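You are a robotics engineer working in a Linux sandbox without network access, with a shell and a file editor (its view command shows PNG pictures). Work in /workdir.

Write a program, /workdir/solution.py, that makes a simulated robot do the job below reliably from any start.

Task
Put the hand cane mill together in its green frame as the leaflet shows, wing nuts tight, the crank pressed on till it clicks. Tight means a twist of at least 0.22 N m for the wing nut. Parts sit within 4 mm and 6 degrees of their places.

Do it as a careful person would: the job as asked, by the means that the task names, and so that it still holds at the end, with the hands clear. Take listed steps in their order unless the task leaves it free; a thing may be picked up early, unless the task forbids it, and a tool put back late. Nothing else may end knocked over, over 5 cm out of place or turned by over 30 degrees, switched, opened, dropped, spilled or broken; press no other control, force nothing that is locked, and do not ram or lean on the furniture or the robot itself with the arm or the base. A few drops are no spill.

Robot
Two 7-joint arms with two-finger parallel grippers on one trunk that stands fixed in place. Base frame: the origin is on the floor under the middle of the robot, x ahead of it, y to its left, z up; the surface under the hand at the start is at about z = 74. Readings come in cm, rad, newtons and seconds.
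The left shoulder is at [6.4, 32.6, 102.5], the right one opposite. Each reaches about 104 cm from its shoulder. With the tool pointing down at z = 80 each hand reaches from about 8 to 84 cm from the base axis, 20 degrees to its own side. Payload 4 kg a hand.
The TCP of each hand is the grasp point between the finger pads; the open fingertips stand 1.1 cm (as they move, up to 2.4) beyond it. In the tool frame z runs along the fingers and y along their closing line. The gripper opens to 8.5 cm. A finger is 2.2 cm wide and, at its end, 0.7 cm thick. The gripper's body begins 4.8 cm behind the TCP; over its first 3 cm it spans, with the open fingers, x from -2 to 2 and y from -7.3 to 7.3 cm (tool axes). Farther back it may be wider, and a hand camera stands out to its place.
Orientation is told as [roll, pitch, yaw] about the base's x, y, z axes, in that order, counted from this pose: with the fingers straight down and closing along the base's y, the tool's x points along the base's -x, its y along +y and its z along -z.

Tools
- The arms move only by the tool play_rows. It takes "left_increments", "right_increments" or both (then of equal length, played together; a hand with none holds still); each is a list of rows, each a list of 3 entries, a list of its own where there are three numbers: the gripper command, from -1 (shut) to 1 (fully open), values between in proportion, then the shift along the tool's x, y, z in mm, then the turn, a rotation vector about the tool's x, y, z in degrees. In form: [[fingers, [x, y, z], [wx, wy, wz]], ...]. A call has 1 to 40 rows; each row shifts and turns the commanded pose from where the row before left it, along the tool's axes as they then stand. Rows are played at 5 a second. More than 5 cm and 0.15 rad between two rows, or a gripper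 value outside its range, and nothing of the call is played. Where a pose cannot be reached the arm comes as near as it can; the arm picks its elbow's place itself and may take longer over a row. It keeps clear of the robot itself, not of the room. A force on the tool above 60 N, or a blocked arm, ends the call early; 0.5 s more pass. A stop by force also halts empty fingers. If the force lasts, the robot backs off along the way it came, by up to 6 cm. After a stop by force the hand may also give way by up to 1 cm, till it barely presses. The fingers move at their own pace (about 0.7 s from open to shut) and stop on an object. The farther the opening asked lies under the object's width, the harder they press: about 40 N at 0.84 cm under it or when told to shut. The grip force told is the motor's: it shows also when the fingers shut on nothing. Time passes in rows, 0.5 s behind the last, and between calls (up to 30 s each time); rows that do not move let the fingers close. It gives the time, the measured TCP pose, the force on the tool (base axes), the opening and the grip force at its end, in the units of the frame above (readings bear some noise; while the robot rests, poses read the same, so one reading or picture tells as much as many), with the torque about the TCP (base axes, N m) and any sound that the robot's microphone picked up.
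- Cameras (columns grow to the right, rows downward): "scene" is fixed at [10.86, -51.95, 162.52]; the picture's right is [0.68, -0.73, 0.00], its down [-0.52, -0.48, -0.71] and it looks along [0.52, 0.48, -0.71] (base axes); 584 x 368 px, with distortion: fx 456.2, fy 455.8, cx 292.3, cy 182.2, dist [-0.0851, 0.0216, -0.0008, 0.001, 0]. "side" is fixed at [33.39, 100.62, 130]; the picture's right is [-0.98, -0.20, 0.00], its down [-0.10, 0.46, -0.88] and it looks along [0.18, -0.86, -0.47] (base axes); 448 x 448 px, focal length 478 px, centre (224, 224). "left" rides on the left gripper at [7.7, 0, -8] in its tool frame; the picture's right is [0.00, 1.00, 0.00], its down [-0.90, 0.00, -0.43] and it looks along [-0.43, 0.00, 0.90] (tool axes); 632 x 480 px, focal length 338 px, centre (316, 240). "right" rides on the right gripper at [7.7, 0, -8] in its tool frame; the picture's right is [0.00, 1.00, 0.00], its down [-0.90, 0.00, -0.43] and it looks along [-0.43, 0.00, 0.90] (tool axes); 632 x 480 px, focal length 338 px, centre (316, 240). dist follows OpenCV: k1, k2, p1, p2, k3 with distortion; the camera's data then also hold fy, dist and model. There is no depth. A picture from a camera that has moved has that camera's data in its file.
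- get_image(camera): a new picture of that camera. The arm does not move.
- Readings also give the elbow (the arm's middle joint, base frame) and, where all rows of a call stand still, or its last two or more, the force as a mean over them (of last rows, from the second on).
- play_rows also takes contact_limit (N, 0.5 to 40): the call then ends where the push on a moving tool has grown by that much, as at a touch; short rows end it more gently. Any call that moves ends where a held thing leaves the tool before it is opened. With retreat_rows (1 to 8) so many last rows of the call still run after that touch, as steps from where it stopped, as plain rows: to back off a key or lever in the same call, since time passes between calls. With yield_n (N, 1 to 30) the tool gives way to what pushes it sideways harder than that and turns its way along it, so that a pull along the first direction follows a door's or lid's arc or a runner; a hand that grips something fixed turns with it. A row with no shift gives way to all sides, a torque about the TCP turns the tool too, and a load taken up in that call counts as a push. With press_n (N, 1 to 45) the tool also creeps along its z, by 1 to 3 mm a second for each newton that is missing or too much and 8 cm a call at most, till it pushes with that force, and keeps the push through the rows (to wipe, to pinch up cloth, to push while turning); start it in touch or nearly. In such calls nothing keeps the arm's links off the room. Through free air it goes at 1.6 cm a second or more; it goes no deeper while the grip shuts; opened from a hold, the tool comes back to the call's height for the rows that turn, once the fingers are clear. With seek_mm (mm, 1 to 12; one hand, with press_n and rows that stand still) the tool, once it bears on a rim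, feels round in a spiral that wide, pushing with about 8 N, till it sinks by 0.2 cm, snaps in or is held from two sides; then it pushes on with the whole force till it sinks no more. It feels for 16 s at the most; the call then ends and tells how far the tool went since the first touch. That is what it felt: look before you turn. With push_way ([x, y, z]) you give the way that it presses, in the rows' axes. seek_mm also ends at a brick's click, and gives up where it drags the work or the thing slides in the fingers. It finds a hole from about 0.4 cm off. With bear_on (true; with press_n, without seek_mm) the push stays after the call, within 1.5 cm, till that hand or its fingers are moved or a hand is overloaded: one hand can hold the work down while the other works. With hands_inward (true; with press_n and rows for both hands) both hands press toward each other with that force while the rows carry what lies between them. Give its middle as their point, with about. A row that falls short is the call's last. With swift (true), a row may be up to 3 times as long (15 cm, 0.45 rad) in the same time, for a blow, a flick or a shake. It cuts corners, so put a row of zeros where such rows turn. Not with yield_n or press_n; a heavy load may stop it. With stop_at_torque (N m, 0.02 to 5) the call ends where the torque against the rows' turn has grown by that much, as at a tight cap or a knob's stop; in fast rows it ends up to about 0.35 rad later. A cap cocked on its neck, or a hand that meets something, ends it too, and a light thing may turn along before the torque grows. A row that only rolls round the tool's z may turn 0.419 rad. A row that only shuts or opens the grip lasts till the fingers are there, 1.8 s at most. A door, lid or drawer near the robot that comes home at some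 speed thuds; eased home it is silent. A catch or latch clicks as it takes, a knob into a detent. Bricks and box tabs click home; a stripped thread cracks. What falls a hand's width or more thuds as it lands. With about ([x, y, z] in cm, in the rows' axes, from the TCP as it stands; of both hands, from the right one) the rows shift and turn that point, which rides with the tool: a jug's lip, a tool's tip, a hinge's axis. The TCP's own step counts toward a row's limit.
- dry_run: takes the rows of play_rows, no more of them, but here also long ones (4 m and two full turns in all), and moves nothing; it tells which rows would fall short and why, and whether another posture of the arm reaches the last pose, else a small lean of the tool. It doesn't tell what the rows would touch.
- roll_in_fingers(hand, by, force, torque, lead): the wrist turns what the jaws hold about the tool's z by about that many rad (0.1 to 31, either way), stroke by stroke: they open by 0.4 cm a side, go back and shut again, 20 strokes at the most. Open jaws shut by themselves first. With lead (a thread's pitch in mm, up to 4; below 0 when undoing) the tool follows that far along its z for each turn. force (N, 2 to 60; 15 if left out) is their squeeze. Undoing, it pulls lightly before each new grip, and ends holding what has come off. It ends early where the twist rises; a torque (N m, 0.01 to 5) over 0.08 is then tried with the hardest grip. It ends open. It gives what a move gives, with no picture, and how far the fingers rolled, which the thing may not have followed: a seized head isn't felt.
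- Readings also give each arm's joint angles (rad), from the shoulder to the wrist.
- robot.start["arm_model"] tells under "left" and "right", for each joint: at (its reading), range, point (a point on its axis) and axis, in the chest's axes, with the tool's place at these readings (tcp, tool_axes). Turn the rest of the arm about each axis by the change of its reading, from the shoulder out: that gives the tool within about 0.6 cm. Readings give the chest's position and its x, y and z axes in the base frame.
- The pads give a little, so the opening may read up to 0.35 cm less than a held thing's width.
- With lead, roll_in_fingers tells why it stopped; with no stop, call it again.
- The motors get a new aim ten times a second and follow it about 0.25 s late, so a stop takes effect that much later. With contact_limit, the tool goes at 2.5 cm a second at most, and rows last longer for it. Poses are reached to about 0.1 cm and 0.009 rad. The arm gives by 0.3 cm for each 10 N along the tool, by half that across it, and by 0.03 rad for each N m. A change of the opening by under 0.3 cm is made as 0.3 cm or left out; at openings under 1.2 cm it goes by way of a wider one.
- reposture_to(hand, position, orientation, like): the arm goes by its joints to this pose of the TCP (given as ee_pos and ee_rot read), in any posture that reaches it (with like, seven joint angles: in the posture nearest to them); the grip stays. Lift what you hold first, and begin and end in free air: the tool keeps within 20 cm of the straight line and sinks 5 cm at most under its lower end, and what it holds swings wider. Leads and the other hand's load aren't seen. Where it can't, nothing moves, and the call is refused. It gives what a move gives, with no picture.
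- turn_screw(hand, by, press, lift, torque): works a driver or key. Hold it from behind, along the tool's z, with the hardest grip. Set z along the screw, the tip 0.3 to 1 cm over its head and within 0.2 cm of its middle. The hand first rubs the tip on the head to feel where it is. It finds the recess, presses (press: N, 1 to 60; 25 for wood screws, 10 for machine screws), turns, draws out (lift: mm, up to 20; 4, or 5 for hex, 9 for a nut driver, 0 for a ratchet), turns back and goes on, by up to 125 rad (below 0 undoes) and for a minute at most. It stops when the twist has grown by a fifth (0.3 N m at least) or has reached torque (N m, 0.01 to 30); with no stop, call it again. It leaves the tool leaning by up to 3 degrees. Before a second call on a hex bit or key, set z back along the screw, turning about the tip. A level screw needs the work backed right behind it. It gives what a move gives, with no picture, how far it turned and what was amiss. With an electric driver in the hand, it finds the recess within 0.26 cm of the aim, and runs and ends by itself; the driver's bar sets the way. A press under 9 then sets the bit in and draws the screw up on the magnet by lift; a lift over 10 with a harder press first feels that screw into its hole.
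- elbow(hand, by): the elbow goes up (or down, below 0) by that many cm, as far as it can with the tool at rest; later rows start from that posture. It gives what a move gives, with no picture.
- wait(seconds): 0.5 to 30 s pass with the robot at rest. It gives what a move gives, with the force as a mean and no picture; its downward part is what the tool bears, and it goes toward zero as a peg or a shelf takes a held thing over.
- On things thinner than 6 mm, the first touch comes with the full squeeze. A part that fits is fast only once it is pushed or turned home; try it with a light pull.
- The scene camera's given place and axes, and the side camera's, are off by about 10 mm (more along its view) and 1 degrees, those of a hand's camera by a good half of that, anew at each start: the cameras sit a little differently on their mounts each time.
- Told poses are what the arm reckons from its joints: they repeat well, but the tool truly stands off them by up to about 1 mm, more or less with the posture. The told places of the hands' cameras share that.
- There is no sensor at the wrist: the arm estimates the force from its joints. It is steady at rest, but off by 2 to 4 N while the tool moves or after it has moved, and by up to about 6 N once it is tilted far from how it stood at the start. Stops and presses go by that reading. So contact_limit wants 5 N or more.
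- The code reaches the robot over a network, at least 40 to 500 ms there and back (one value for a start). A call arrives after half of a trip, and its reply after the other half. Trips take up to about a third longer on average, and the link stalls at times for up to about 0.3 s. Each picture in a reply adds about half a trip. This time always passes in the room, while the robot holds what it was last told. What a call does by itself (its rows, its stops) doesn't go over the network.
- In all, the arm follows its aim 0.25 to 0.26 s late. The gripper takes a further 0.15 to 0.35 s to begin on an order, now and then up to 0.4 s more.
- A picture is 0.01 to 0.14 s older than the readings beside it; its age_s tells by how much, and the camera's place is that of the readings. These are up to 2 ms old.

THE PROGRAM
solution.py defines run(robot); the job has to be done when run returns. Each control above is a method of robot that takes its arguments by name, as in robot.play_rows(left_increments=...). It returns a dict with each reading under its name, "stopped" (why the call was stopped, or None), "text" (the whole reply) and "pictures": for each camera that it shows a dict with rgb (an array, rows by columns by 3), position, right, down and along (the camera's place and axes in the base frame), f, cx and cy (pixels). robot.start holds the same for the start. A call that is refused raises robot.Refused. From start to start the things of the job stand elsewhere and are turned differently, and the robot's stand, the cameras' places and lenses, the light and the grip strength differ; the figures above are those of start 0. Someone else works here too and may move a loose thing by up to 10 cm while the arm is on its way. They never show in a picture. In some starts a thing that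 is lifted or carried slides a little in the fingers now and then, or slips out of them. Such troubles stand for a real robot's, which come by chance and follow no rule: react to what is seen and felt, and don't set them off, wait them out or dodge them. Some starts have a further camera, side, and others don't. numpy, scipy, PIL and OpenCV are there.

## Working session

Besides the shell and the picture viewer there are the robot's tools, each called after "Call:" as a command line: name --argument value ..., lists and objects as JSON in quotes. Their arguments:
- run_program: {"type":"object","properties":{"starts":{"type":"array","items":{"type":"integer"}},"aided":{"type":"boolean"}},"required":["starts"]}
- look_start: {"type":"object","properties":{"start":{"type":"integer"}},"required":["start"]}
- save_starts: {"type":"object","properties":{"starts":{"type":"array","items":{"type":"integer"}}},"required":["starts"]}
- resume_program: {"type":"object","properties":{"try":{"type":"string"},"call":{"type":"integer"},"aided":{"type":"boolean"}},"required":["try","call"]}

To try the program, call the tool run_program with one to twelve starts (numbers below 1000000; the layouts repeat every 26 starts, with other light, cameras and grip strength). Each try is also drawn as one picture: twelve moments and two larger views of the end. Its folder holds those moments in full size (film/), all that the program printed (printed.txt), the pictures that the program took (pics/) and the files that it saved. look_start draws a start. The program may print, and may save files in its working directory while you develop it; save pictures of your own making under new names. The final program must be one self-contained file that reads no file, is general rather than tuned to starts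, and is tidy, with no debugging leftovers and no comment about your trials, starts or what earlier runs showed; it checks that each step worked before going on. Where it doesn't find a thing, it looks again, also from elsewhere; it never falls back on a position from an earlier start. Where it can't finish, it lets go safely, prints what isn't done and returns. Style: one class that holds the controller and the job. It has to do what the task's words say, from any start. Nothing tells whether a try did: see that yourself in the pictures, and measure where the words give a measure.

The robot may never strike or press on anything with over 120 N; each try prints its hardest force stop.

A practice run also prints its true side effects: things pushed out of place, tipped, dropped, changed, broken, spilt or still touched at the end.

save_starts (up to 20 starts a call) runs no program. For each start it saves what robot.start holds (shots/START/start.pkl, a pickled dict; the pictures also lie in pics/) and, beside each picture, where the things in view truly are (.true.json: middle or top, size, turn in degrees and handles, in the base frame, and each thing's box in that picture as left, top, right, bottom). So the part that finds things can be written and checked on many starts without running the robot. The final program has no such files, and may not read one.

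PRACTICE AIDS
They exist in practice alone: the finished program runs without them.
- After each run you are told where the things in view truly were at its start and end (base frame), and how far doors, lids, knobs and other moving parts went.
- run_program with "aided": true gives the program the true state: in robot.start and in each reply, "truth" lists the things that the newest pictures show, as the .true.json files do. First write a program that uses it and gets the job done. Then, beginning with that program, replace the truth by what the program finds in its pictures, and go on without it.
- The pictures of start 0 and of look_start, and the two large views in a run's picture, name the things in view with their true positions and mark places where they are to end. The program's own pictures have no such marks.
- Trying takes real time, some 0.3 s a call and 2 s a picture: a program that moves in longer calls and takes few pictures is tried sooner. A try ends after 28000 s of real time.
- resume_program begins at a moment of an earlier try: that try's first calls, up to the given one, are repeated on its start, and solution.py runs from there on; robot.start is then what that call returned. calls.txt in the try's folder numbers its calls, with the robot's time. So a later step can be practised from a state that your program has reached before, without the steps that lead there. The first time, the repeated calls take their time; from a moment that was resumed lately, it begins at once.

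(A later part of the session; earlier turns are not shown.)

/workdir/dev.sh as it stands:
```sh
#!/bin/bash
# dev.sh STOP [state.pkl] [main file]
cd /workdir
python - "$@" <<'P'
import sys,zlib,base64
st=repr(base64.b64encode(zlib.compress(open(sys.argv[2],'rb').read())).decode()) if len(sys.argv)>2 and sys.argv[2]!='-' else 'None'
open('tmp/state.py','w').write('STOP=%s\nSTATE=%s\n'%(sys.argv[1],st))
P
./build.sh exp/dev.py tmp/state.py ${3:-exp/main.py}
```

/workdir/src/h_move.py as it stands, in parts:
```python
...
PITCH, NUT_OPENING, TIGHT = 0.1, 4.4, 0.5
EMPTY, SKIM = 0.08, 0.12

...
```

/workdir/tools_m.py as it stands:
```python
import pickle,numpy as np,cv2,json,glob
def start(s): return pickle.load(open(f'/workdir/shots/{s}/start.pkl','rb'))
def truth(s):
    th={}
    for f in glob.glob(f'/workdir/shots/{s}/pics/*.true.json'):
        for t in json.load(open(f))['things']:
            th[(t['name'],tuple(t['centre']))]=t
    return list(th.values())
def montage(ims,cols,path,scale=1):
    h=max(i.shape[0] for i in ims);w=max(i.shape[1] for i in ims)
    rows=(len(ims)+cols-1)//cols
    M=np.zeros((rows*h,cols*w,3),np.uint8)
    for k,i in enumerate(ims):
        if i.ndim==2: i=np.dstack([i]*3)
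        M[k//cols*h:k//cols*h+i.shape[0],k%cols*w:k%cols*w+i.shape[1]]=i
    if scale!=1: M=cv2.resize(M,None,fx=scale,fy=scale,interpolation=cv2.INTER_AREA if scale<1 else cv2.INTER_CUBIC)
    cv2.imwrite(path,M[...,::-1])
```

```bash
cd /workdir; cat src/l_job.py src/z_run.py exp/dev.py exp/main.py fake.py
```

```text
    # ------------------------------------------------------------ the job

    def advance(self, thing, step):
        """Takes a part one leg further; tells whether it is in its place now."""
        if not thing.seen:
            self.find_again(thing)
            if step.name not in ("wing nut", "crank") and min(unlike(thing.pose, seat) for seat in thing.seats) < 0.4:
                return True
        leg = self.plan(thing, step)
        if not leg:
            if self.holder():
                self.set_aside(self.holder())
            else:
                self.find_again(thing)
                if not self.plan(thing, step):
                    self.nudge(thing)
            return False
        arm = leg.arm
        self.aim = arm, (leg.stop if arm.held else leg.start).pose @ leg.grasp.tool
        if arm.held is not thing:
            if not self.take(thing, leg):
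                return False
            if not (leg.start.seat and step.name == "wing nut"):
                self.lift(arm, leg.start)
                return False
        elif leg.stop.seat:
            self.insert(arm, leg.stop)
        else:
            self.put_down(arm, leg.stop)
            return False
        if step.name == "wing nut":
            self.screw_down(arm, leg.stop)
        if step.name == "crank":
            self.press_on(arm, leg.stop)
        arm.way_out = []
        self.let_go(arm, max(arm.opening, arm.grip.width + RELEASE))
        if not self.sits(arm, thing, leg.stop.rest):
            raise RuntimeError(f"the {thing.kind.name} doesn't sit right")
        return True

    def holder(self):
        return next((arm for arm in self.arms if arm.held), None)

    def recover(self, thing):
        """Gets the hands out of the frame after something went wrong, and finds out whether one still holds the part."""
        self.call("wait", seconds=1)
        for arm in self.arms:
            way_out, arm.way_out = arm.way_out, []
            if arm.held and arm.width < EMPTY:
                arm.held, thing.seen = None, False
                thing.pose = shift(*place(thing.pose, thing.kind.model.middle)[:2], self.level) @ thing.kind.lies[0].pose
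                way_out = way_out or [drawn_in(arm, moved(arm.at, 5 * Z))]
            if way_out:
                self.feel(arm, *way_out, force=20)
        if self.holder():
            try:
                self.check_grip(self.holder(), self.look(self.holder()))
            except RuntimeError:
                self.set_aside(self.holder())

    def fit(self, step):
        """Does one step of the leaflet."""
        loose = [thing for thing in self.things if thing.kind.name == step.name and not thing.fitted]
        thing = min(loose, key=lambda thing: np.linalg.norm((thing.pose - self.frame.pose @ step.seats[0][0])[:3, 3]))
        thing.seats = [self.frame.pose @ seat @ twin for seat, _ in step.seats for twin in thing.kind.twins]
        if step.name == "wing nut":
            thing.seats += [thing.seats[0] @ turn(Z, yaw) @ shift(z=0.4) for yaw in range(0, 180, 20)]
        troubles, upset, self.setbacks = 0, False, []
        for _ in range(40):
            try:
                if upset:
                    upset = False
                    self.recover(thing)
                if self.advance(thing, step):
                    thing.fitted = True
                    return
            except (RuntimeError, self.robot.Refused) as trouble:
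                self.report(trouble)
                self.setbacks += [self.aim] * bool(self.aim)
                troubles, upset, self.aim = troubles + 1, True, None
                if troubles > PATIENCE:
                    break
        raise LookupError(f"the {step.name} isn't in its place")

    def report(self, trouble):
        print(f"trouble: {trouble}")

    def stand_clear(self):
        """Puts down whatever is still held and takes both hands away."""
        for arm in sorted(self.arms, key=lambda arm: arm.parked):
            try:
                if arm.held:
                    self.recover(arm.held)
                if arm.held:
                    self.set_aside(arm)
                self.park(arm)
            except (RuntimeError, self.robot.Refused) as trouble:
                self.report(trouble)

    def work(self):
        steps = make_steps()
        try:
            self.survey()
            while steps:
                self.fit(steps[0])
                steps.pop(0)
            print("the mill is put together")
        except (LookupError, RuntimeError, self.robot.Refused) as trouble:
            print(f"{trouble}; not fitted: {', '.join(step.name for step in steps)}")
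        self.stand_clear()


def run(robot):
    MillAssembler(robot).work()


import pickle,time,base64,zlib,traceback
np.set_printoptions(precision=2,suppress=True,linewidth=190)
class Dev(MillAssembler):
    verbose=False;setbacks=[];aim=None;finding=False;truth=();clicked=False;n=0;clock=0;tag='';pic=0
    def log(self,*a):
        open('log.txt','a').write('%d t%.0f '%(self.n,self.clock)+' '.join(str(x) for x in a)+'\n')
    def call(self,name,**k):
        r=super().call(name,**k);self.n+=1;self.clock=r.get('clock',self.clock);self.last=r
        if name=='get_image':
            self.pic=self.n;self.truth=r.get('truth') or ()
            if isinstance(self.truth,dict): self.truth=self.truth.get('things',())
        elif name=='play_rows':
            h='left' if 'left_increments' in k else 'right'
            if self.verbose or r['stopped'] or len(k)>1 or abs(k[h+'_increments'][0][2][2]-4)<1e-3: self.log('  rows',len(k[h+'_increments']),{a:b for a,b in k.items() if 'incr' not in a},r[h+'_ee_pos'],'F',r[h+'_wrist_force'],'T',r[h+'_wrist_torque'][2],'w',r[h+'_gripper_width'],(r['stopped'] or '')[:110])
            extra=[x for x in r if not x.startswith(('left_','right_','chest','clock','text','stopped','pictures','truth')) and 'joints allow' not in x]
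            if extra: self.log('  extra',{x:r[x] for x in extra})
        else: self.log(' ',name,r['stopped'])
        return r
    def follow_route(self,arm,target):
        t=time.process_time();c=self.clock;ok=super().follow_route(arm,target)
        self.log(' route',arm.name,ok,target[:3,3],'err',np.round(apart(arm.at,target),2),'cpu%.1f %.0fs'%(time.process_time()-t,self.clock-c),np.array(self.last.get(arm.name+'_joint angles',0)));return ok
    def look(self,arm):
        v=super().look(arm);v.n=self.n;v.im=None;v.width=arm.width;self.view=v;return v
    def draw(self,v,thing,T):
        if v.im is None: v.im=cv2.resize(v.rgb,None,fx=1.5,fy=1.5,interpolation=cv2.INTER_CUBIC)
        C=inv(v.camera)@T;s=sight_of(v,thing.kind.model,C,self.blockers(v,thing),3);m=misses(s,place(C,s.points),0.9)[1]
        for p,w in zip(s.start,m): cv2.circle(v.im,tuple(np.round((p+.5)*1.5-.5).astype(int)),1,(0,255,255) if w>.4 else (255,0,0),-1)
        cv2.imwrite('o%04d.jpg'%v.n,v.im[...,::-1])
        return (s.length@np.minimum(1.3*m,1))/(s.length.sum()+60),s.length.sum()
    def dump(self,v,what,thing,T):
        pickle.dump(dict(what=what,rgb=v.rgb,f=v.focal,c=v.centre+.5,tool=v.tool,camera=v.camera,widths=[a.width for a in self.arms],width=v.width,thing=([t is thing for t in self.things]+[True]).index(True),before=T,after=thing.pose,truth=self.truth,level=self.level,things=[(t.kind.name,t.pose) for t in self.things]),open('v%04d_%s.pkl'%(v.n,what),'wb'))
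    def check_place(self,thing,v):
        T=thing.pose;ok=super().check_place(thing,v);d=untwist(inv(T)@thing.pose);self.dump(v,'place',thing,T)
        self.log(' place',thing.kind.name,ok,'q%.2f L%.0f'%self.draw(v,thing,thing.pose),place(thing.pose,thing.kind.model.middle),'d',d[:3],np.degrees(d[3:]));return ok
    def best_match(self,thing,views,*a,**k):
        m=super().best_match(thing,views,*a,**k)
        if self.finding:
            self.dump(views[-1],'find',thing,m.pose);self.log(' find',thing.kind.name,len(views),'q%.2f'%m.support,place(m.pose,thing.kind.model.middle),m.pose[2,:3],self.true(thing))
            if m.support: self.draw(views[-1],thing,m.pose)
        elif not hasattr(thing,'seen'): self.log(' survey',thing.kind.name,'q%.2f'%m.support,place(m.pose,thing.kind.model.middle))
        return m
    def true(self,thing):
        w=thing.kind.name.split()
        return [(t['centre'],t['yaw'],t['tilt']) for t in self.truth if all(x in t['name'] for x in w)]
    def find_again(self,thing):
        self.finding=True;self.log('FIND',thing.kind.name)
        try: super().find_again(thing)
        finally: self.finding=False
    def plan_nudge(self,thing):
        t=time.process_time();f=super().plan_nudge(thing);self.log('NUDGE',f and (f.arm.name,f.by,f.stroke[1][:3,2:].T),'cpu%.1f'%(time.process_time()-t));return f
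    def set_aside(self,arm):
        self.log('ASIDE');super().set_aside(arm)
    def check_grip(self,arm,v):
        G=arm.grip.tool;th=arm.held;T=th.pose
        try: super().check_grip(arm,v)
        finally:
            d=untwist(shift(z=-1.5)@inv(arm.grip.tool)@G@shift(z=1.5));self.dump(v,'grip',th,T)
            self.log(' grip',th.kind.name,'q%.2f L%.0f'%self.draw(v,th,th.pose),'d',d[:3],np.degrees(d[3:]),'w',arm.width)
    def drift(self,v,near):
        D=self.D=super().drift(v,near);self.log(' drift q%.2f L%.0f'%self.draw(v,self.frame,D@self.frame.pose),place(D,near)-near,np.degrees(untwist(D)[3:]));return D
    def sight(self,arm,stop):
        p=super().sight(arm,stop);d=arm.held.pose@inv(p[-1])
        self.log(' off seat',arm.held.pose[:3,3]-p[-1][:3,3],np.degrees(untwist(d)[3:]));return p
    def sits(self,arm,thing,seat):
        ok=super().sits(arm,thing,seat);self.dump(self.view,'sits',thing,seat);self.log('SITS',thing.kind.name,ok,'q%.2f L%.0f'%self.draw(self.view,thing,self.D@thing.pose),thing.pose[:3,3]-seat[:3,3],np.degrees(untwist(thing.pose@inv(seat))[3:]));return ok
    def measure_nut(self,arm,nut,near,seat):
        T=super().measure_nut(arm,nut,near,seat);self.dump(self.view,'nut',nut,near);self.log(' nut','q%.2f L%.0f'%self.draw(self.view,nut,self.D@nut.pose),nut.pose[:3,3]-seat[:3,3],'vs hand',T[:3,3]-near[:3,3]);return T
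    def tighten(self,arm,idle):
        ok=super().tighten(arm,idle);self.log(' tighten',ok,arm.torque[2],idle,arm.width);return ok
    def plan(self,thing,step):
        t=time.process_time();leg=super().plan(thing,step)
        if not leg: self.log('PLAN none',thing.kind.name);return leg
        def de(T):
            z=T[:3,2];return 'lean%.0f@%.0f cam%.0f'%(np.degrees(np.arccos(-z[2].clip(-1,1))),np.degrees(np.arctan2(z[1],z[0])),np.degrees(np.arctan2(T[1,0],T[0,0])))
        self.log('PLAN',thing.kind.name,leg.arm.name,'held' if leg.arm.held else '','w%.1f cost%.1f legs%d'%(leg.grasp.width,leg.cost,leg.legs),de(thing.pose@leg.grasp.tool),'->',de(leg.stop.pose@leg.grasp.tool),leg.stop.pose[:3,3],'cpu%.1f'%(time.process_time()-t));return leg
    def calibrate(self,arm,views):
        super().calibrate(arm,views);x=untwist(inv(MOUNT)@arm.mount);self.log('CAL',arm.name,x[:3],np.degrees(x[3:]),self.frame.pose[:3,3],np.degrees(untwist(self.frame.pose)[5]).round(2))
    def survey(self):
        super().survey()
        self.log('SURVEY',[(t.kind.name,place(t.pose,t.kind.model.middle)[:2].round(1).tolist()) for t in self.things])
    def report(self,trouble):
        self.log('TROUBLE',trouble,[l.strip()[-40:] for l in traceback.format_exc().split('\n') if 'File' in l][-4:]);print(self.n,trouble)
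    def fit(self,step):
        self.k=[i for i,s in enumerate(make_steps()) if s.name==step.name and np.allclose(s.seats[0][0],step.seats[0][0])][0];super().fit(step)
    def advance(self,thing,step):
        self.save();return super().advance(thing,step)
    def save(self):
        st=dict(k=self.k,level=self.level,clock=self.clock,n=self.n,things=[dict(vars(t),kind=t.kind.name) for t in self.things],arms=[dict(vars(a),held=[t is a.held for t in self.things].index(True) if a.held else None) for a in self.arms])
        pickle.dump(st,open('s%04d.pkl'%self.n,'wb'));self.log('STATE step',self.k)
    def load(self,st):
        self.kinds=make_kinds();self.level=st['level'];self.k=st['k'];self.n=st['n'];self.clock=st['clock']
        self.things=[Record(**dict(dict(seen=True,seats=[]),**dict(t,kind=self.kinds[t['kind']]))) for t in st['things']];self.frame=self.things[0]
        self.arms=[Record(**dict(dict(dict(way_out=[]),**a),held=None if a['held'] is None else self.things[a['held']])) for a in st['arms']]
class Counting:
    def __init__(s,robot): s.r=robot;s.start=robot.start;s.Refused=robot.Refused
    def __getattr__(s,n): return getattr(s.r,n)
    def dry_run(s,**k):
        r=s.r.dry_run(**k);s.m.n+=1
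        if 'short' in r['text']: s.m.log('  dry',r['text'][:200])
        return r
def start_dev(robot):
    c=Counting(robot)
    if STATE: m=Dev.__new__(Dev);m.robot=c;m.load(pickle.loads(zlib.decompress(base64.b64decode(STATE))));m.last={}
    else: m=Dev(c);m.k=0;m.last={}
    c.m=m
    return m
def run(robot):
    m=start_dev(robot)
    try:
        if not STATE: m.survey()
        else: m.call('wait',seconds=0.5)
        for step in make_steps()[m.k:STOP]: m.fit(step)
        m.k=STOP;m.save();print('DONE')
    except Exception as e:
        m.log(traceback.format_exc());print(repr(e)[:200])
    m.stand_clear()
    if robot.start.get('truth'): m.log(m.call('get_image',camera='scene').get('truth'))
    print('k',m.k,'n',m.n)
"""kinematic stand-in for the robot: tests planning and routes offline"""
from lab import *
from tools_m import start,truth
NAMES={'tall bearing block':'tall block','short bearing block':'short block','mill crank':'crank'}
LAY=pickle.load(open('/workdir/tmp/lay.pkl','rb'));K=make_kinds();STEPS=make_steps()
def true_things(tr,flip=0):
    out=[]
    for t in tr:
        k=K.get(NAMES.get(t['name'],t['name']))
        if not k: continue
        yaw=t['yaw']+{'crank':0,'wing nut':0,'short roller':180,'long roller':180}.get(k.name,90)
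        if 'roller' in k.name: yaw=(yaw+90)%180-90+180*flip
        if any(o.kind is k and np.hypot(*(place(o.pose,k.model.middle)[:2]-t['centre'][:2]))<1 for o in out): continue
        out.append(new_thing(k,shift(*t['centre'][:2],74)@turn(Z,yaw)@k.lies[0].pose))
    return out
def new_thing(k,T,fitted=False): return Record(kind=k,pose=T,fitted=fitted,source=None,seats=[],seen=True)
def track(arm,P):
    q=arm.joints;ok=True;P=[T for A,B in zip(P,P[1:]) for T in sweep(A,B,0,3)]
    for a,c in zip(*postures(arm,P)):
        d=np.abs(a-q);d[:,[0,2]]*=min(1,2*abs(q[1]));sing=abs(q[5])<.3
        e=d.max(1)+0.15*np.where(np.isfinite(c),c,1e3);i=e.argmin()
        if d[i].max()>(1.7 if sing else 1.0) or e[i]>100: ok=False
        q=a[i]
    return q,ok
class Bot:
    class Refused(Exception): pass
    def __init__(s,n): s.start=start(n)
    def dry_run(s,**k):
        (name,rows),=k.items();arm=s.m.arms[name[0]=='r'];P=[arm.at]
        for r in rows: P.append(P[-1]@twist(np.r_[np.array(r[1])/10,np.radians(r[2])]))
        return dict(text='' if track(arm,P)[1] else 'short')
class Fake(MillAssembler):
    def __init__(s,n,flip=0):
        super().__init__(Bot(n));s.robot.m=s;s.kinds=K;yc,yl=LAY[n%26];s.notes=[];s.rows=0;s.level=74.
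        s.frame=new_thing(K['frame'],shift(64,yc,74),True)
        s.things=[s.frame,new_thing(K['leaflet'],shift(85.7,yl,74),True)]+true_things(truth(n),flip)
        for a in s.arms: s.reposture(a,moved(leaning(15,-20*a.side,0),(56,-52*a.side,102)));a.parked=True;a.idle_twist=0
    def call(s,name,**k): return {}
    def reposture(s,arm,T): s.set_tool(arm,T);arm.joints=posture_for(arm,T);arm.wound=0
    def play(s,arm,poses,**o):
        s.rows+=len(poses)+3
        if not reaches(arm,poses[-1:]).all(): s.notes.append('UNREACH')
        q,ok=track(arm,[arm.at]+poses)
        if not ok: s.notes.append('UNWIND')
        if not o and len(poses)>1 and min(s.room_for(arm,T) for T in poses)<-0.05: s.notes.append('HIT%.2f'%min(s.room_for(arm,T) for T in poses))
        s.reposture(arm,poses[-1]);arm.joints=q;arm.width=arm.opening or s.leg.grasp.width;return True
    def look(s,arm): return Record(tool=arm.at)
    def check_place(s,*a): return True
    def check_grip(s,*a): pass
    def drift(s,*a): return np.eye(4)
    def find_again(s,t): t.seen=True
    def screw_down(s,arm,stop): arm.held=None
    def press_on(s,*a): pass
    def sits(s,arm,t,seat): t.pose=seat;return True
    def feel(s,arm,*poses,**o):
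        if o.get('pace')==0.12: return False
        return super().feel(arm,*poses,**o)
    def report(s,t): s.notes.append('!'+str(t))
    def plan(s,t,step):
        leg=super().plan(t,step)
        if leg: s.leg=leg
        return leg
    def take(s,t,leg):
        s.notes.append('%s w%.1f c%.1f %s'%(leg.arm.name[0],leg.grasp.width,leg.cost,de(t.pose@leg.grasp.tool)));return super().take(t,leg)
    def nudge(s,t):
        p=t.pose;super().nudge(t);s.notes.append('nudge->%s'%place(t.pose,t.kind.model.middle)[:2].round())
    def do(s,k):
        s.notes=[];t=time.process_time();step=STEPS[k]
        try: s.fit(step);ok=True
        except LookupError: ok=False
        n=[x for i,x in enumerate(s.notes) if i==0 or x!=s.notes[i-1]]
        return ok,' | '.join(n[:7])+' %.0fs'%(time.process_time()-t)
    def skip(s,k):
        step=STEPS[k];c=[t for t in s.things if t.kind.name==step.name and not t.fitted]
        if c: c[0].pose=s.frame.pose@step.seats[0][0];c[0].fitted=True
        else: s.things.append(new_thing(K[step.name],s.frame.pose@step.seats[0][0],True))
        for a in s.arms: a.held=None;s.reposture(a,moved(leaning(15,-20*a.side,0),(56,-52*a.side,102)));a.parked=True
if __name__=='__main__':
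    for n in map(int,sys.argv[1:]):
        m=Fake(n)
        for k,step in enumerate(STEPS):
            c=[t for t in m.things if t.kind.name==step.name and not t.fitted]
            if not c: print(n,step.name,'missing');m.skip(k);continue
            at={id(t):place(t.pose,t.kind.model.middle)[:2].round() for t in c}
            ok,txt=m.do(k)
            if not ok: m.skip(k)
            if not ok or any(w in txt for w in ('!','UN','HIT','nudge')) or txt.count('|')>(step.name in('wing nut','crank')): print(n,'ok ' if ok else 'FAIL',step.name,[at[id(t)] for t in c if t.fitted],txt,flush=True)
```

```bash
cd /workdir; sed -i 's/EMPTY, SKIM = 0.08, 0.12/EMPTY, SKIM = 0.08, 0.06/' src/h_move.py; ./dev.sh 14 -; export OMP_NUM_THREADS=1; (timeout 400 python fake.py 2 5 8 > tmp/f1.txt 2>&1 &  timeout 400 python fake.py 16 23 11 > tmp/f2.txt 2>&1; wait); cat tmp/f1.txt tmp/f2.txt | cut -c1-260
```

```text
1674 solution.py
5 ok  wing nut [array([52., -0.])] nudge->[41. -7.] | l w3.4 c10.8 lean1@-132 cam48 | l w0.3 c4.3 lean0@0 cam-30 6s
8 ok  wing nut [array([79.,  2.])] nudge->[69. 19.] | l w3.4 c11.0 lean1@-44 cam136 | l w0.3 c4.3 lean0@0 cam0 3s
16 ok  gear guard [array([ 92., -51.])] r w6.2 c8.6 lean45@4 cam4 | r w6.2 c3.6 lean15@-120 cam-120 3s
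16 ok  wing nut [array([ 54., -21.])] r w3.4 c16.0 lean1@-138 cam-138 | r w3.4 c10.8 lean1@150 cam-30 | r w0.3 c4.4 lean0@0 cam30 8s
23 ok  pulp strainer [array([91., 44.])] l w0.8 c10.0 lean30@-14 cam-14 | l w0.1 c3.4 lean0@0 cam-30 2s
23 ok  wing nut [array([55., 20.])] nudge->[39. 24.] | l w3.4 c10.0 lean1@-119 cam61 | l w0.3 c3.8 lean0@0 cam0 3s
23 ok  wing nut [array([ 80., -21.])] nudge->[ 70. -39.] | r w3.4 c11.5 lean1@-165 cam15 | r w0.3 c4.8 lean0@0 cam30 2s
23 ok  feed chute [array([ 94., -25.])] r w5.7 c9.8 lean30@10 cam10 | r w5.9 c3.5 lean0@0 cam150 2s
11 ok  pulp strainer [array([93., 39.])] l w0.8 c9.9 lean30@6 cam6 | l w0.1 c3.4 lean0@0 cam30 2s
```

Call:
run_program --starts '[2,5,8,16,23,11]'

```text
start 2: the program ran to its end; ended at 3078 s after 1785 calls; force stops 0; side effects: none; picture: runs/031_start2/film.png
truly, at the start (base frame, cm): juice pan middle [72.0, 13.3, 75.6], turned 81.0 degrees; pulp strainer middle [73.7, 28.8, 75.4], turned -69.0 degrees; short roller middle [58.9, 26.8, 77.6], turned -170.0 degrees; long roller middle [51.1, 24.0, 77.6], turned -170.0 degrees; tall bearing block middle [36.5, -17.0, 76.3], turned -152.0 degrees; short bearing block middle [42.5, -45.3, 75.6], turned -50.0 degrees; tall bearing block middle [54.7, -42.1, 76.3], turned -32.0 degrees; short bearing block middle [45.5, -11.0, 75.6], turned 47.0 degrees; gear guard middle [75.1, -16.2, 79.5], turned 103.0 degrees; top bridge middle [38.9, -27.3, 75.3], turned 22.0 degrees; feed chute middle [88.6, -48.6, 75.0], turned -99.0 degrees; wing nut middle [53.1, -8.6, 74.6], turned -103.0 degrees; wing nut middle [59.1, -28.5, 74.6], turned 96.0 degrees; mill crank middle [68.2, -38.8, 75.2], turned 2.0 degrees
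truly, at the end (base frame, cm): juice pan middle [62.9, -5.0, 76.6], turned 90.0 degrees; pulp strainer middle [62.8, -5.1, 78.6], turned -90.0 degrees; short roller middle [64.0, -4.2, 82.5], turned 0.0 degrees; long roller middle [64.0, -5.4, 87.1], turned -180.0 degrees; tall bearing block middle [64.0, 0.7, 84.8], turned 90.0 degrees; short bearing block middle [64.0, -10.6, 88.8], turned -90.0 degrees; tall bearing block middle [64.0, -10.6, 84.8], turned -90.0 degrees; short bearing block middle [64.0, 0.7, 88.8], turned -90.0 degrees; gear guard middle [64.0, 4.0, 84.7], turned -90.0 degrees; top bridge middle [64.1, -4.9, 91.8], turned 90.0 degrees; feed chute middle [58.3, -5.0, 85.0], turned -90.0 degrees; wing nut middle [65.9, 0.6, 92.3], turned 137.0 degrees; wing nut middle [62.1, -10.6, 92.3], turned -44.0 degrees; mill crank middle [63.8, -15.0, 80.3], turned -166.0 degrees; roller rest middle [55.0, 25.3, 75.9], turned -80.0 degrees
131 the hand was stopped on its way
286 it found no way there; nothing moved
645 the crank doesn't sit right
LookupError("the crank can't be found")
k 13 n 1784

start 5: the program ran to its end; ended at 930 s after 485 calls; force stops 0; side effects: none; picture: runs/031_start5/film.png
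truly, at the start (base frame, cm): juice pan middle [76.4, 14.6, 75.6], turned 8.0 degrees; pulp strainer middle [77.6, 35.8, 75.4], turned 85.0 degrees; short roller middle [50.7, 27.9, 77.6], turned -157.0 degrees; long roller middle [43.7, 23.4, 77.6], turned -157.0 degrees; tall bearing block middle [54.7, -37.2, 76.3], turned -55.0 degrees; short bearing block middle [55.5, -13.2, 75.6], turned 122.0 degrees; tall bearing block middle [49.3, -10.3, 76.3], turned -131.0 degrees; short bearing block middle [46.7, -26.6, 75.6], turned 95.0 degrees; gear guard middle [70.3, -50.2, 79.5], turned 167.0 degrees; top bridge middle [71.3, -18.2, 75.3], turned -168.0 degrees; feed chute middle [83.9, -45.9, 75.0], turned -110.0 degrees; wing nut middle [52.1, -0.5, 74.6], turned 138.0 degrees; wing nut middle [34.2, -29.5, 74.6], turned 102.0 degrees; mill crank middle [56.4, -28.0, 75.2], turned -14.0 degrees; roller rest middle [47.2, 25.5, 75.9], turned -67.0 degrees
truly, at the end (base frame, cm): juice pan middle [62.8, 0.0, 76.6], turned -90.0 degrees; pulp strainer middle [62.7, -0.1, 78.6], turned 90.0 degrees; short roller middle [64.0, 0.8, 82.5], turned -180.0 degrees; long roller middle [64.0, -0.6, 87.1], turned 180.0 degrees; tall bearing block middle [64.0, -5.6, 84.8], turned -90.0 degrees; short bearing block middle [64.0, 5.6, 88.8], turned -89.0 degrees; tall bearing block middle [64.0, 5.6, 84.8], turned 90.0 degrees; short bearing block middle [64.0, -5.6, 88.8], turned 90.0 degrees; gear guard middle [64.0, 9.0, 84.7], turned -90.0 degrees; top bridge middle [64.1, 0.1, 91.8], turned -90.0 degrees; feed chute middle [83.9, -45.9, 75.0], turned -110.0 degrees; wing nut middle [46.6, 4.3, 74.6], turned 146.0 degrees; wing nut middle [34.2, -29.5, 74.6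], turned 102.0 degrees; mill crank middle [56.4, -28.0, 75.2], turned -14.0 degrees; roller rest middle [47.2, 25.6, 75.9], turned -67.0 degrees
360 no grip takes the wing nut to its place
370 no grip takes the wing nut to its place
380 no grip takes the wing nut to its place
390 no grip takes the wing nut to its place
400 no grip takes the wing nut to its place
410 no grip takes the wing nut to its place
420 no grip takes the wing nut to its place
430 no grip takes the wing nut to its place
440 no grip takes the wing nut to its place
450 no grip takes the wing nut to its place
460 no grip takes the wing nut to its place
470 no grip takes the wing nut to its place
480 no grip takes the wing nut to its place
LookupError("the wing nut isn't in its place")
k 10 n 485

start 8: the program ran to its end; ended at 1295 s after 645 calls; force stops 0; side effects: none; picture: runs/031_start8/film.png
truly, at the start (base frame, cm): juice pan middle [71.2, 17.3, 75.6], turned 139.0 degrees; pulp strainer middle [73.8, 39.1, 75.4], turned 139.0 degrees; short roller middle [50.3, 18.8, 77.6], turned 151.0 degrees; long roller middle [42.4, 21.5, 77.6], turned 151.0 degrees; tall bearing block middle [56.1, -14.8, 76.3], turned 176.0 degrees; short bearing block middle [63.6, -54.4, 75.6], turned 166.0 degrees; tall bearing block middle [49.8, 5.3, 76.3], turned -114.0 degrees; short bearing block middle [51.0, -20.2, 75.6], turned 167.0 degrees; gear guard middle [77.3, -40.8, 79.5], turned 118.0 degrees; top bridge middle [61.5, -26.0, 75.3], turned 159.0 degrees; feed chute middle [76.8, -9.9, 75.0], turned 90.0 degrees; wing nut middle [79.1, 1.6, 74.6], turned -134.0 degrees; wing nut middle [37.2, -19.5, 74.6], turned -98.0 degrees; mill crank middle [54.4, -39.1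, 75.2], turned 25.0 degrees; roller rest middle [46.2, 20.1, 75.9], turned -119.0 degrees
truly, at the end (base frame, cm): juice pan middle [62.8, 0.0, 76.6], turned -91.0 degrees; pulp strainer middle [62.8, 0.0, 78.6], turned 90.0 degrees; short roller middle [64.0, 0.9, 82.5], turned -180.0 degrees; long roller middle [64.0, -0.4, 87.1], turned -180.0 degrees; tall bearing block middle [64.0, -5.5, 84.8], turned 90.0 degrees; short bearing block middle [64.0, -5.5, 88.8], turned 90.0 degrees; tall bearing block middle [64.0, 5.7, 84.8], turned 90.0 degrees; short bearing block middle [64.0, 5.7, 88.8], turned 90.0 degrees; gear guard middle [64.0, 9.0, 84.7], turned -90.0 degrees; top bridge middle [64.0, 0.0, 91.8], turned 90.0 degrees; feed chute middle [58.2, 0.0, 85.0], turned -90.0 degrees; wing nut middle [65.9, 5.6, 92.3], turned -45.0 degrees; wing nut middle [62.1, -5.6, 92.3], turned -44.0 degrees; mill crank middle [63.8, -11.9, 82.9], turned -180.0 degrees; roller rest middle [46.1, 20.0, 75.9], turned -119.0 degrees
DONE
k 14 n 645

start 16: the program ran to its end; ended at 1062 s after 597 calls; force stops 0; side effects: none; picture: runs/031_start16/film.png
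truly, at the start (base frame, cm): juice pan middle [71.3, 6.7, 75.6], turned 1.0 degrees; pulp strainer middle [80.4, 29.8, 75.4], turned 19.0 degrees; short roller middle [60.5, 17.2, 77.6], turned 177.0 degrees; long roller middle [52.3, 16.2, 77.6], turned 177.0 degrees; tall bearing block middle [46.3, -4.2, 76.3], turned -104.0 degrees; short bearing block middle [72.8, -21.8, 75.6], turned 161.0 degrees; tall bearing block middle [46.3, -49.3, 76.3], turned -84.0 degrees; short bearing block middle [41.8, -25.1, 75.6], turned -7.0 degrees; gear guard middle [91.5, -50.8, 79.5], turned 4.0 degrees; top bridge middle [69.0, -35.6, 75.3], turned -85.0 degrees; feed chute middle [81.2, -38.9, 75.0], turned -111.0 degrees; wing nut middle [54.1, -21.4, 74.6], turned 132.0 degrees; wing nut middle [59.8, -26.0, 74.6], turned -90.0 degrees; mill crank middle [60.4, -52.4, 75.2], turned -3.0 degrees
truly, at the end (base frame, cm): juice pan middle [62.8, -10.0, 76.6], turned 89.0 degrees; pulp strainer middle [62.9, -10.0, 78.6], turned -90.0 degrees; short roller middle [64.0, -9.2, 82.5], turned -180.0 degrees; long roller middle [64.0, -10.6, 87.1], turned -180.0 degrees; tall bearing block middle [64.0, -4.4, 84.8], turned 90.0 degrees; short bearing block middle [64.0, -4.4, 88.8], turned 90.0 degrees; tall bearing block middle [64.0, -15.6, 84.8], turned -90.0 degrees; short bearing block middle [64.0, -15.6, 88.8], turned -90.0 degrees; gear guard middle [64.0, -0.9, 84.7], turned -89.0 degrees; top bridge middle [63.9, -10.0, 91.8], turned 90.0 degrees; feed chute middle [81.2, -38.9, 75.0], turned -111.0 degrees; wing nut middle [65.9, -4.4, 92.3], turned 141.0 degrees; wing nut middle [58.3, -16.9, 75.6], turned 60.0 degrees; mill crank middle [60.4, -52.4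, 75.2], turned -3.0 degrees; roller rest middle [56.3, 16.6, 75.9], turned -93.0 degrees
305 the fingers struck the wing nut
316 the fingers struck the wing nut
475 the hand was stopped on its way
LookupError("the wing nut can't be found")
k 11 n 597

start 23: the program ran to its end; ended at 1176 s after 647 calls; force stops 0; side effects: none; picture: runs/031_start23/film.png
truly, at the start (base frame, cm): juice pan middle [74.6, 28.4, 75.6], turned -175.0 degrees; pulp strainer middle [91.3, 44.5, 75.4], turned -104.0 degrees; short roller middle [60.3, 37.6, 77.6], turned -155.0 degrees; long roller middle [53.4, 32.9, 77.6], turned -155.0 degrees; tall bearing block middle [52.6, 6.2, 76.3], turned 151.0 degrees; short bearing block middle [59.4, -33.0, 75.6], turned 2.0 degrees; tall bearing block middle [53.2, -32.6, 76.3], turned -115.0 degrees; short bearing block middle [53.7, -13.1, 75.6], turned -142.0 degrees; gear guard middle [69.2, -33.5, 79.5], turned 96.0 degrees; top bridge middle [68.1, -45.1, 75.3], turned -173.0 degrees; feed chute middle [94.4, -25.1, 75.0], turned -170.0 degrees; wing nut middle [55.4, 19.5, 74.6], turned 151.0 degrees; wing nut middle [80.1, -21.2, 74.6], turned 105.0 degrees; mill crank middle [63.3, -24.2, 75.2], turned 10.0 degrees; roller rest middle [56.9, 35.1, 75.9], turned -65.0 degrees
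truly, at the end (base frame, cm): juice pan middle [62.9, 10.0, 76.6], turned -90.0 degrees; pulp strainer middle [62.9, 10.0, 78.6], turned -90.0 degrees; short roller middle [64.0, 10.9, 82.5], turned 180.0 degrees; long roller middle [64.0, 9.5, 87.1], turned 180.0 degrees; tall bearing block middle [64.0, 15.6, 84.8], turned 90.0 degrees; short bearing block middle [64.0, 4.4, 88.8], turned -90.0 degrees; tall bearing block middle [64.0, 4.4, 84.8], turned -90.0 degrees; short bearing block middle [64.0, 15.6, 88.8], turned 90.0 degrees; gear guard middle [64.0, 19.0, 84.7], turned -90.0 degrees; top bridge middle [64.0, 10.1, 91.8], turned -90.0 degrees; feed chute middle [94.4, -25.1, 75.0], turned -170.0 degrees; wing nut middle [53.8, 19.2, 74.6], turned 165.0 degrees; mill crank middle [63.4, -24.4, 75.2], turned 12.0 degrees; roller rest middle [56.8, 35.1, 75.9], turned -65.0 degrees
173 the tall block doesn't go in
198 the tall block doesn't go in
299 the hand was stopped on its way
390 it found no way there; nothing moved
423 the gear guard doesn't go in
498 there is no clear way for the hand
508 there is no clear way for the hand
542 there is no clear way for the hand
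552 there is no clear way for the hand
562 there is no clear way for the hand
572 there is no clear way for the hand
582 there is no clear way for the hand
592 there is no clear way for the hand
602 there is no clear way for the hand
612 there is no clear way for the hand
622 there is no clear way for the hand
632 there is no clear way for the hand
642 there is no clear way for the hand
LookupError("the wing nut isn't in its place")
k 10 n 646

start 11: the program ran to its end; ended at 1071 s after 627 calls; force stops 0; side effects: none; picture: runs/031_start11/film.png
truly, at the start (base frame, cm): juice pan middle [65.5, 29.3, 75.6], turned -2.0 degrees; pulp strainer middle [93.2, 39.0, 75.4], turned 96.0 degrees; short roller middle [53.8, 30.7, 77.6], turned -155.0 degrees; long roller middle [46.9, 26.0, 77.6], turned -155.0 degrees; tall bearing block middle [54.1, -5.8, 76.3], turned 154.0 degrees; short bearing block middle [47.3, -35.1, 75.6], turned -49.0 degrees; tall bearing block middle [37.0, -7.3, 76.3], turned -48.0 degrees; short bearing block middle [49.1, -25.4, 75.6], turned -24.0 degrees; gear guard middle [83.6, -23.8, 79.5], turned -64.0 degrees; top bridge middle [73.1, -10.7, 75.3], turned -131.0 degrees; feed chute middle [72.1, -50.7, 75.0], turned -54.0 degrees; wing nut middle [50.4, 1.8, 74.6], turned 63.0 degrees; wing nut middle [56.5, -45.5, 74.6], turned -178.0 degrees; mill crank middle [70.0, -26.7, 75.2], turned -6.0 degrees; roller rest middle [50.3, 28.2, 75.9], turned -65.0 degrees
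truly, at the end (base frame, cm): juice pan middle [62.7, 4.9, 76.6], turned -90.0 degrees; pulp strainer middle [62.8, 4.9, 78.6], turned 90.0 degrees; short roller middle [64.0, 5.8, 82.5], turned -180.0 degrees; long roller middle [64.0, 4.6, 87.1], turned -180.0 degrees; tall bearing block middle [64.0, 10.7, 84.8], turned 90.0 degrees; short bearing block middle [64.0, -0.6, 88.8], turned -91.0 degrees; tall bearing block middle [64.0, -0.5, 84.8], turned 90.0 degrees; short bearing block middle [64.0, 10.7, 88.8], turned 90.0 degrees; gear guard middle [64.1, 14.0, 84.7], turned -90.0 degrees; top bridge middle [64.0, 5.1, 91.8], turned -90.0 degrees; feed chute middle [58.2, 5.0, 85.0], turned -90.0 degrees; wing nut middle [65.9, 10.6, 92.3], turned 132.0 degrees; wing nut middle [62.1, -0.6, 92.3], turned 136.0 degrees; mill crank middle [64.0, -6.9, 82.9], turned 180.0 degrees; roller rest middle [50.3, 26.8, 75.9], turned -66.0 degrees
DONE
k 14 n 627
```

```bash
cd /workdir; R=runs/031_start2; grep -n "TROUBLE\|STATE step 13" $R/log.txt | head; awk '$1>=605 && $1<=670' $R/log.txt | cut -c1-230
```

```text
143:131 t256 TROUBLE the hand was stopped on its way ['File "solution.py", line 1340, in insert', 'File "solution.py", line 897, in travel', 'solution.py", line 1574, in follow_route', '"solution.py", line 883, in follow_route']
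338:286 t492 TROUBLE it found no way there; nothing moved ['File "solution.py", line 1562, in call', 'File "solution.py", line 794, in call', 't/tools/robot_link.py", line 67, in call', 'ools/robot_link.py", line 53, in _answer']
622:616 t1074 STATE step 13
633:629 t1096 STATE step 13
660:645 t1126 TROUBLE the crank doesn't sit right ['File "solution.py", line 1516, in fit', 'ile "solution.py", line 1640, in advance', 'ile "solution.py", line 1480, in advance']
662:646 t1128 STATE step 13
778:759 t1307 STATE step 13
830:808 t1392 STATE step 13
879:854 t1471 STATE step 13
931:903 t1558 STATE step 13
605 t1057   rows 4 {'contact_limit': 25} [86.42, -48.23, 77.96] F [2.1, -0.9, -1.4] T 0.03 w 6.0 
606 t1057  grip feed chute q0.82 L2169 d [-0.02 -0.02  0.13] [-0.02 -0.18  0.08] w 6.0
606 t1057 STATE step 12
606 t1057 PLAN feed chute right held w5.9 cost3.5 legs1 lean30@-11 cam-9 -> lean30@-0 cam0 [58.27 -4.99 83.93] cpu0.2
608 t1065  route right True [53.13 -5.   90.06] err [0.2  0.18] cpu0.1 8s [ 0.69  0.5  -0.04  1.86  0.8   0.51 -1.38]
609 t1065  grip feed chute q0.86 L2167 d [-0.01  0.    0.  ] [-0.02 -0.02  0.02] w 6.0
609 t1065  drift q0.83 L1121 [-0.03  0.01  0.02] [-0.02 -0.05 -0.01]
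609 t1065  off seat [-2.92 -0.08  4.12] [ 0.12  0.14 -0.09]
610 t1068   rows 8 {'contact_limit': 8} [56.17, -4.92, 88.1] F [0.1, -1.1, -1.1] T 0.1 w 6.0 
611 t1068  grip feed chute q0.88 L2166 d [-0.01  0.    0.  ] [-0.01 -0.02  0.03] w 6.0
611 t1068  drift q0.88 L819 [-0.03  0.02  0.02] [-0.02 -0.02  0.04]
611 t1068  off seat [0.01 0.04 1.96] [ 0.14  0.11 -0.18]
612 t1071   rows 8 {'contact_limit': 8} [56.18, -4.98, 86.2] F [-0.2, -0.8, 1.9] T 0.11 w 6.0 
613 t1071  grip feed chute q0.89 L2081 d [-0. -0.  0.] [-0.01 -0.    0.02] w 6.0
613 t1071  drift q0.89 L1262 [-0.04 -0.01  0.02] [ 0.01 -0.01  0.02]
613 t1071  off seat [ 0.05 -0.02  0.1 ] [-0.07 -0.44  0.18]
616 t1074  drift q0.86 L1287 [-0.02  0.02  0.02] [-0.   -0.05  0.01]
616 t1074 SITS feed chute True q0.92 L1815 [ 0.05 -0.01  0.03] [-0.03 -0.13  0.11]
616 t1074 STATE step 13
616 t1074 PLAN crank right  w2.4 cost5.2 legs1 lean15@91 cam-88 -> lean15@90 cam-90 [ 64.06 -12.88  87.13] cpu0.7
618 t1082  route right True [ 63.94 -37.68  85.64] err [0.09 0.19] cpu0.1 7s [-0.26  0.86 -0.08  1.2  -0.21  1.16 -1.24]
619 t1082  place crank True q0.85 L1058 [ 68.2  -38.84  75.19] d [-0.06 -0.07 -0.02] [-0.05  0.04  0.08]
620 t1085   rows 10 {'contact_limit': 7} [63.89, -36.39, 80.81] F [1.0, -0.6, 0.7] T 0.12 w 3.56 
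621 t1085  place crank True q0.86 L1303 [ 68.2  -38.85  75.18] d [ 0.    0.   -0.01] [-0.03  0.02 -0.12]
622 t1087   rows 8 {'contact_limit': 7} [63.86, -35.44, 77.54] F [2.5, -0.9, 0.7] T 0.21 w 3.56 
623 t1089   rows 4 {'contact_limit': 7} [63.83, -35.48, 76.94] F [2.2, -1.0, 0.2] T 0.05 w 3.56 
624 t1091   rows 11 {'contact_limit': 5} [63.87, -35.4, 76.54] F [1.8, -0.3, 0.6] T 0.16 w 3.56 stopped in row 6 (right hand): the force on the tool changed by as much as was asked; the commanded pose now l
628 t1096   rows 4 {'contact_limit': 25} [63.75, -35.44, 78.67] F [2.5, -0.5, -2.0] T 0.12 w 2.4 
629 t1096  grip crank q0.78 L1305 d [ 0.03 -0.01  0.09] [-0.37 -0.22  0.02] w 2.4
629 t1096 STATE step 13
629 t1096 PLAN crank right held w2.4 cost4.4 legs1 lean15@93 cam-88 -> lean15@90 cam-90 [ 64.06 -12.88  87.13] cpu0.1
631 t1099  route right True [ 64.04 -18.59  88.66] err [0.1  0.27] cpu0.0 3s [ 0.08  0.79 -0.06  1.23 -0.24  1.1  -1.59]
632 t1099  grip crank q0.79 L1304 d [ 0. -0.  0.] [-0.02 -0.01  0.  ] w 2.4
632 t1099  drift q0.86 L1213 [-0.03 -0.02 -0.1 ] [0.07 0.05 0.  ]
632 t1099  off seat [ 0.08 -4.98  0.03] [ 0.17 -0.13 -0.08]
633 t1102   rows 7 {'contact_limit': 8} [64.03, -15.48, 88.58] F [1.4, -1.4, -0.2] T 0.09 w 2.4 
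634 t1102  grip crank q0.79 L1303 d [ 0. -0.  0.] [-0.02 -0.01  0.  ] w 2.4
634 t1102  drift q0.85 L1685 [-0.06  0.01 -0.05] [-0.04  0.07  0.02]
634 t1102  off seat [ 0.01 -1.94 -0.04] [ 0.09 -0.32 -0.11]
635 t1104   rows 8 {'contact_limit': 8} [64.07, -13.5, 88.63] F [1.6, -3.1, -1.8] T 0.14 w 2.36 
636 t1104  grip crank q0.79 L1302 d [ 0.   -0.    0.01] [-0.04 -0.02  0.03] w 2.36
636 t1104  drift q0.84 L2039 [-0.06 -0.02 -0.06] [-0.06  0.06  0.07]
636 t1104  off seat [0.02 0.08 0.01] [-0.25  0.35 -0.06]
637 t1107   rows 10 {'press_n': 30, 'push_way': [-0.9684760421446723, 0.001045302914534068, 0.24910452250733564]} [64.13, -13.17, 88.63] F [-4.9, -29.7, 2.3] T 0.44 w 2.4 
638 t1110   rows 10 {'press_n': 36, 'push_way': [-0.9746273819187516, 0.008545157254490536, 0.22367039746398232]} [64.15, -13.06, 88.67] F [-11.1, -33.6, 7.8] T 0.24 w 2.36 
639 t1113   rows 10 {'press_n': 44, 'push_way': [-0.9828360810297792, 0.0002945981445907228, 0.1844807606173572]} [64.19, -12.92, 88.69] F [-0.2, -4.6, -1.1] T 0.09 w 2.36 stopped in row 10 (right hand): the arm was blocked (hand 
639 t1113   extra {'stops so far': 1}
640 t1116   rows 10 {'press_n': 2, 'push_way': [-0.9944381777903495, -0.01318732924178081, 0.10449308541945843]} [64.19, -12.93, 88.69] F [-1.1, -2.2, 0.2] T 0.04 w 2.36 
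640 t1116   extra {'stops so far': 1}
641 t1119   rows 11 {'contact_limit': 6} [64.14, -13.14, 88.63] F [-0.4, -1.4, -1.8] T 0.11 w 2.36 stopped in row 11 (right hand): the force on the tool changed by as much as was asked; the commanded pose now 
641 t1119   extra {'stops so far': 1}
642 t1120   extra {'stops so far': 1}
643 t1121   extra {'stops so far': 1}
644 t1126   wait None
645 t1126  drift q0.78 L1539 [-0.05 -0.   -0.08] [-0.06  0.    0.06]
645 t1126 SITS crank False q0.17 L1383 [0.01 0.01 0.01] [ 0.03  0.51 -0.06]
645 t1126 TROUBLE the crank doesn't sit right ['File "solution.py", line 1516, in fit', 'ile "solution.py", line 1640, in advance', 'ile "solution.py", line 1480, in advance']
646 t1128   wait None
646 t1128 STATE step 13
646 t1128 FIND crank
648 t1134   extra {'stops so far': 1}
648 t1134  route right True [ 59.05 -19.52  96.88] err [0.09 0.3 ] cpu0.1 5s [ 0.12  0.3  -0.15  2.05  0.52  0.1  -0.5 ]
649 t1135   extra {'stops so far': 1}
650 t1135  find crank 1 q0.34 [ 61.92 -16.5   75.22] [-0.  0.  1.] []
652 t1139   extra {'stops so far': 1}
652 t1139  route right True [ 63.38 -23.06  91.24] err [0.12 0.16] cpu0.0 4s [ 0.08  0.52 -0.1   1.73  0.01  0.46 -1.14]
653 t1139  find crank 2 q0.33 [ 80.55 -20.14  75.22] [0. 0. 1.] []
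655 t1144   extra {'stops so far': 1}
655 t1144  route right True [ 60.67 -24.52  92.57] err [0.14 0.28] cpu0.0 4s [-0.09  0.47 -0.34  1.8   0.36  0.48 -0.32]
656 t1144  find crank 1 q0.30 [ 60.79 -13.95  75.22] [-0. -0. -1.] []
658 t1148   extra {'stops so far': 1}
658 t1148  route right True [ 58.54 -29.4   91.24] err [0.06 0.27] cpu0.0 4s [-0.04  0.42 -0.1   1.91 -0.02  0.38 -1.09]
659 t1148  find crank 2 q0.29 [ 66.07 -13.96  75.22] [0. 0. 1.] []
661 t1152   extra {'stops so far': 1}
661 t1152  route right True [ 78.66 -24.4   92.57] err [0.1  0.52] cpu0.0 4s [-0.04  0.85 -0.34  1.09  0.36  0.82 -0.22]
662 t1152  find crank 1 q0.45 [ 82.27 -26.26  75.22] [0. 0. 1.] []
664 t1156   extra {'stops so far': 1}
664 t1156  route right True [ 76.35 -29.2   91.24] err [0.1  0.47] cpu0.0 4s [ 0.    0.76 -0.07  1.26  0.02  0.68 -1.16]
665 t1156  find crank 2 q0.44 [ 82.08 -24.4   75.21] [ 0.  0. -1.] []
667 t1163   extra {'stops so far': 1}
667 t1163  route right True [ 73.53 -18.03  96.52] err [0.15 0.59] cpu0.0 7s [-0.05  0.77 -0.59  1.19  0.62  0.91  0.72]
668 t1163  find crank 3 q0.43 [ 82.13 -25.05  75.21] [ 0.  0. -1.] []
670 t1169   extra {'stops so far': 1}
670 t1169  route right True [ 56.   -52.   102.03] err [0.12 0.22] cpu0.0 5s [-0.57  0.4  -0.29  1.5   0.14  1.   -0.09]
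```

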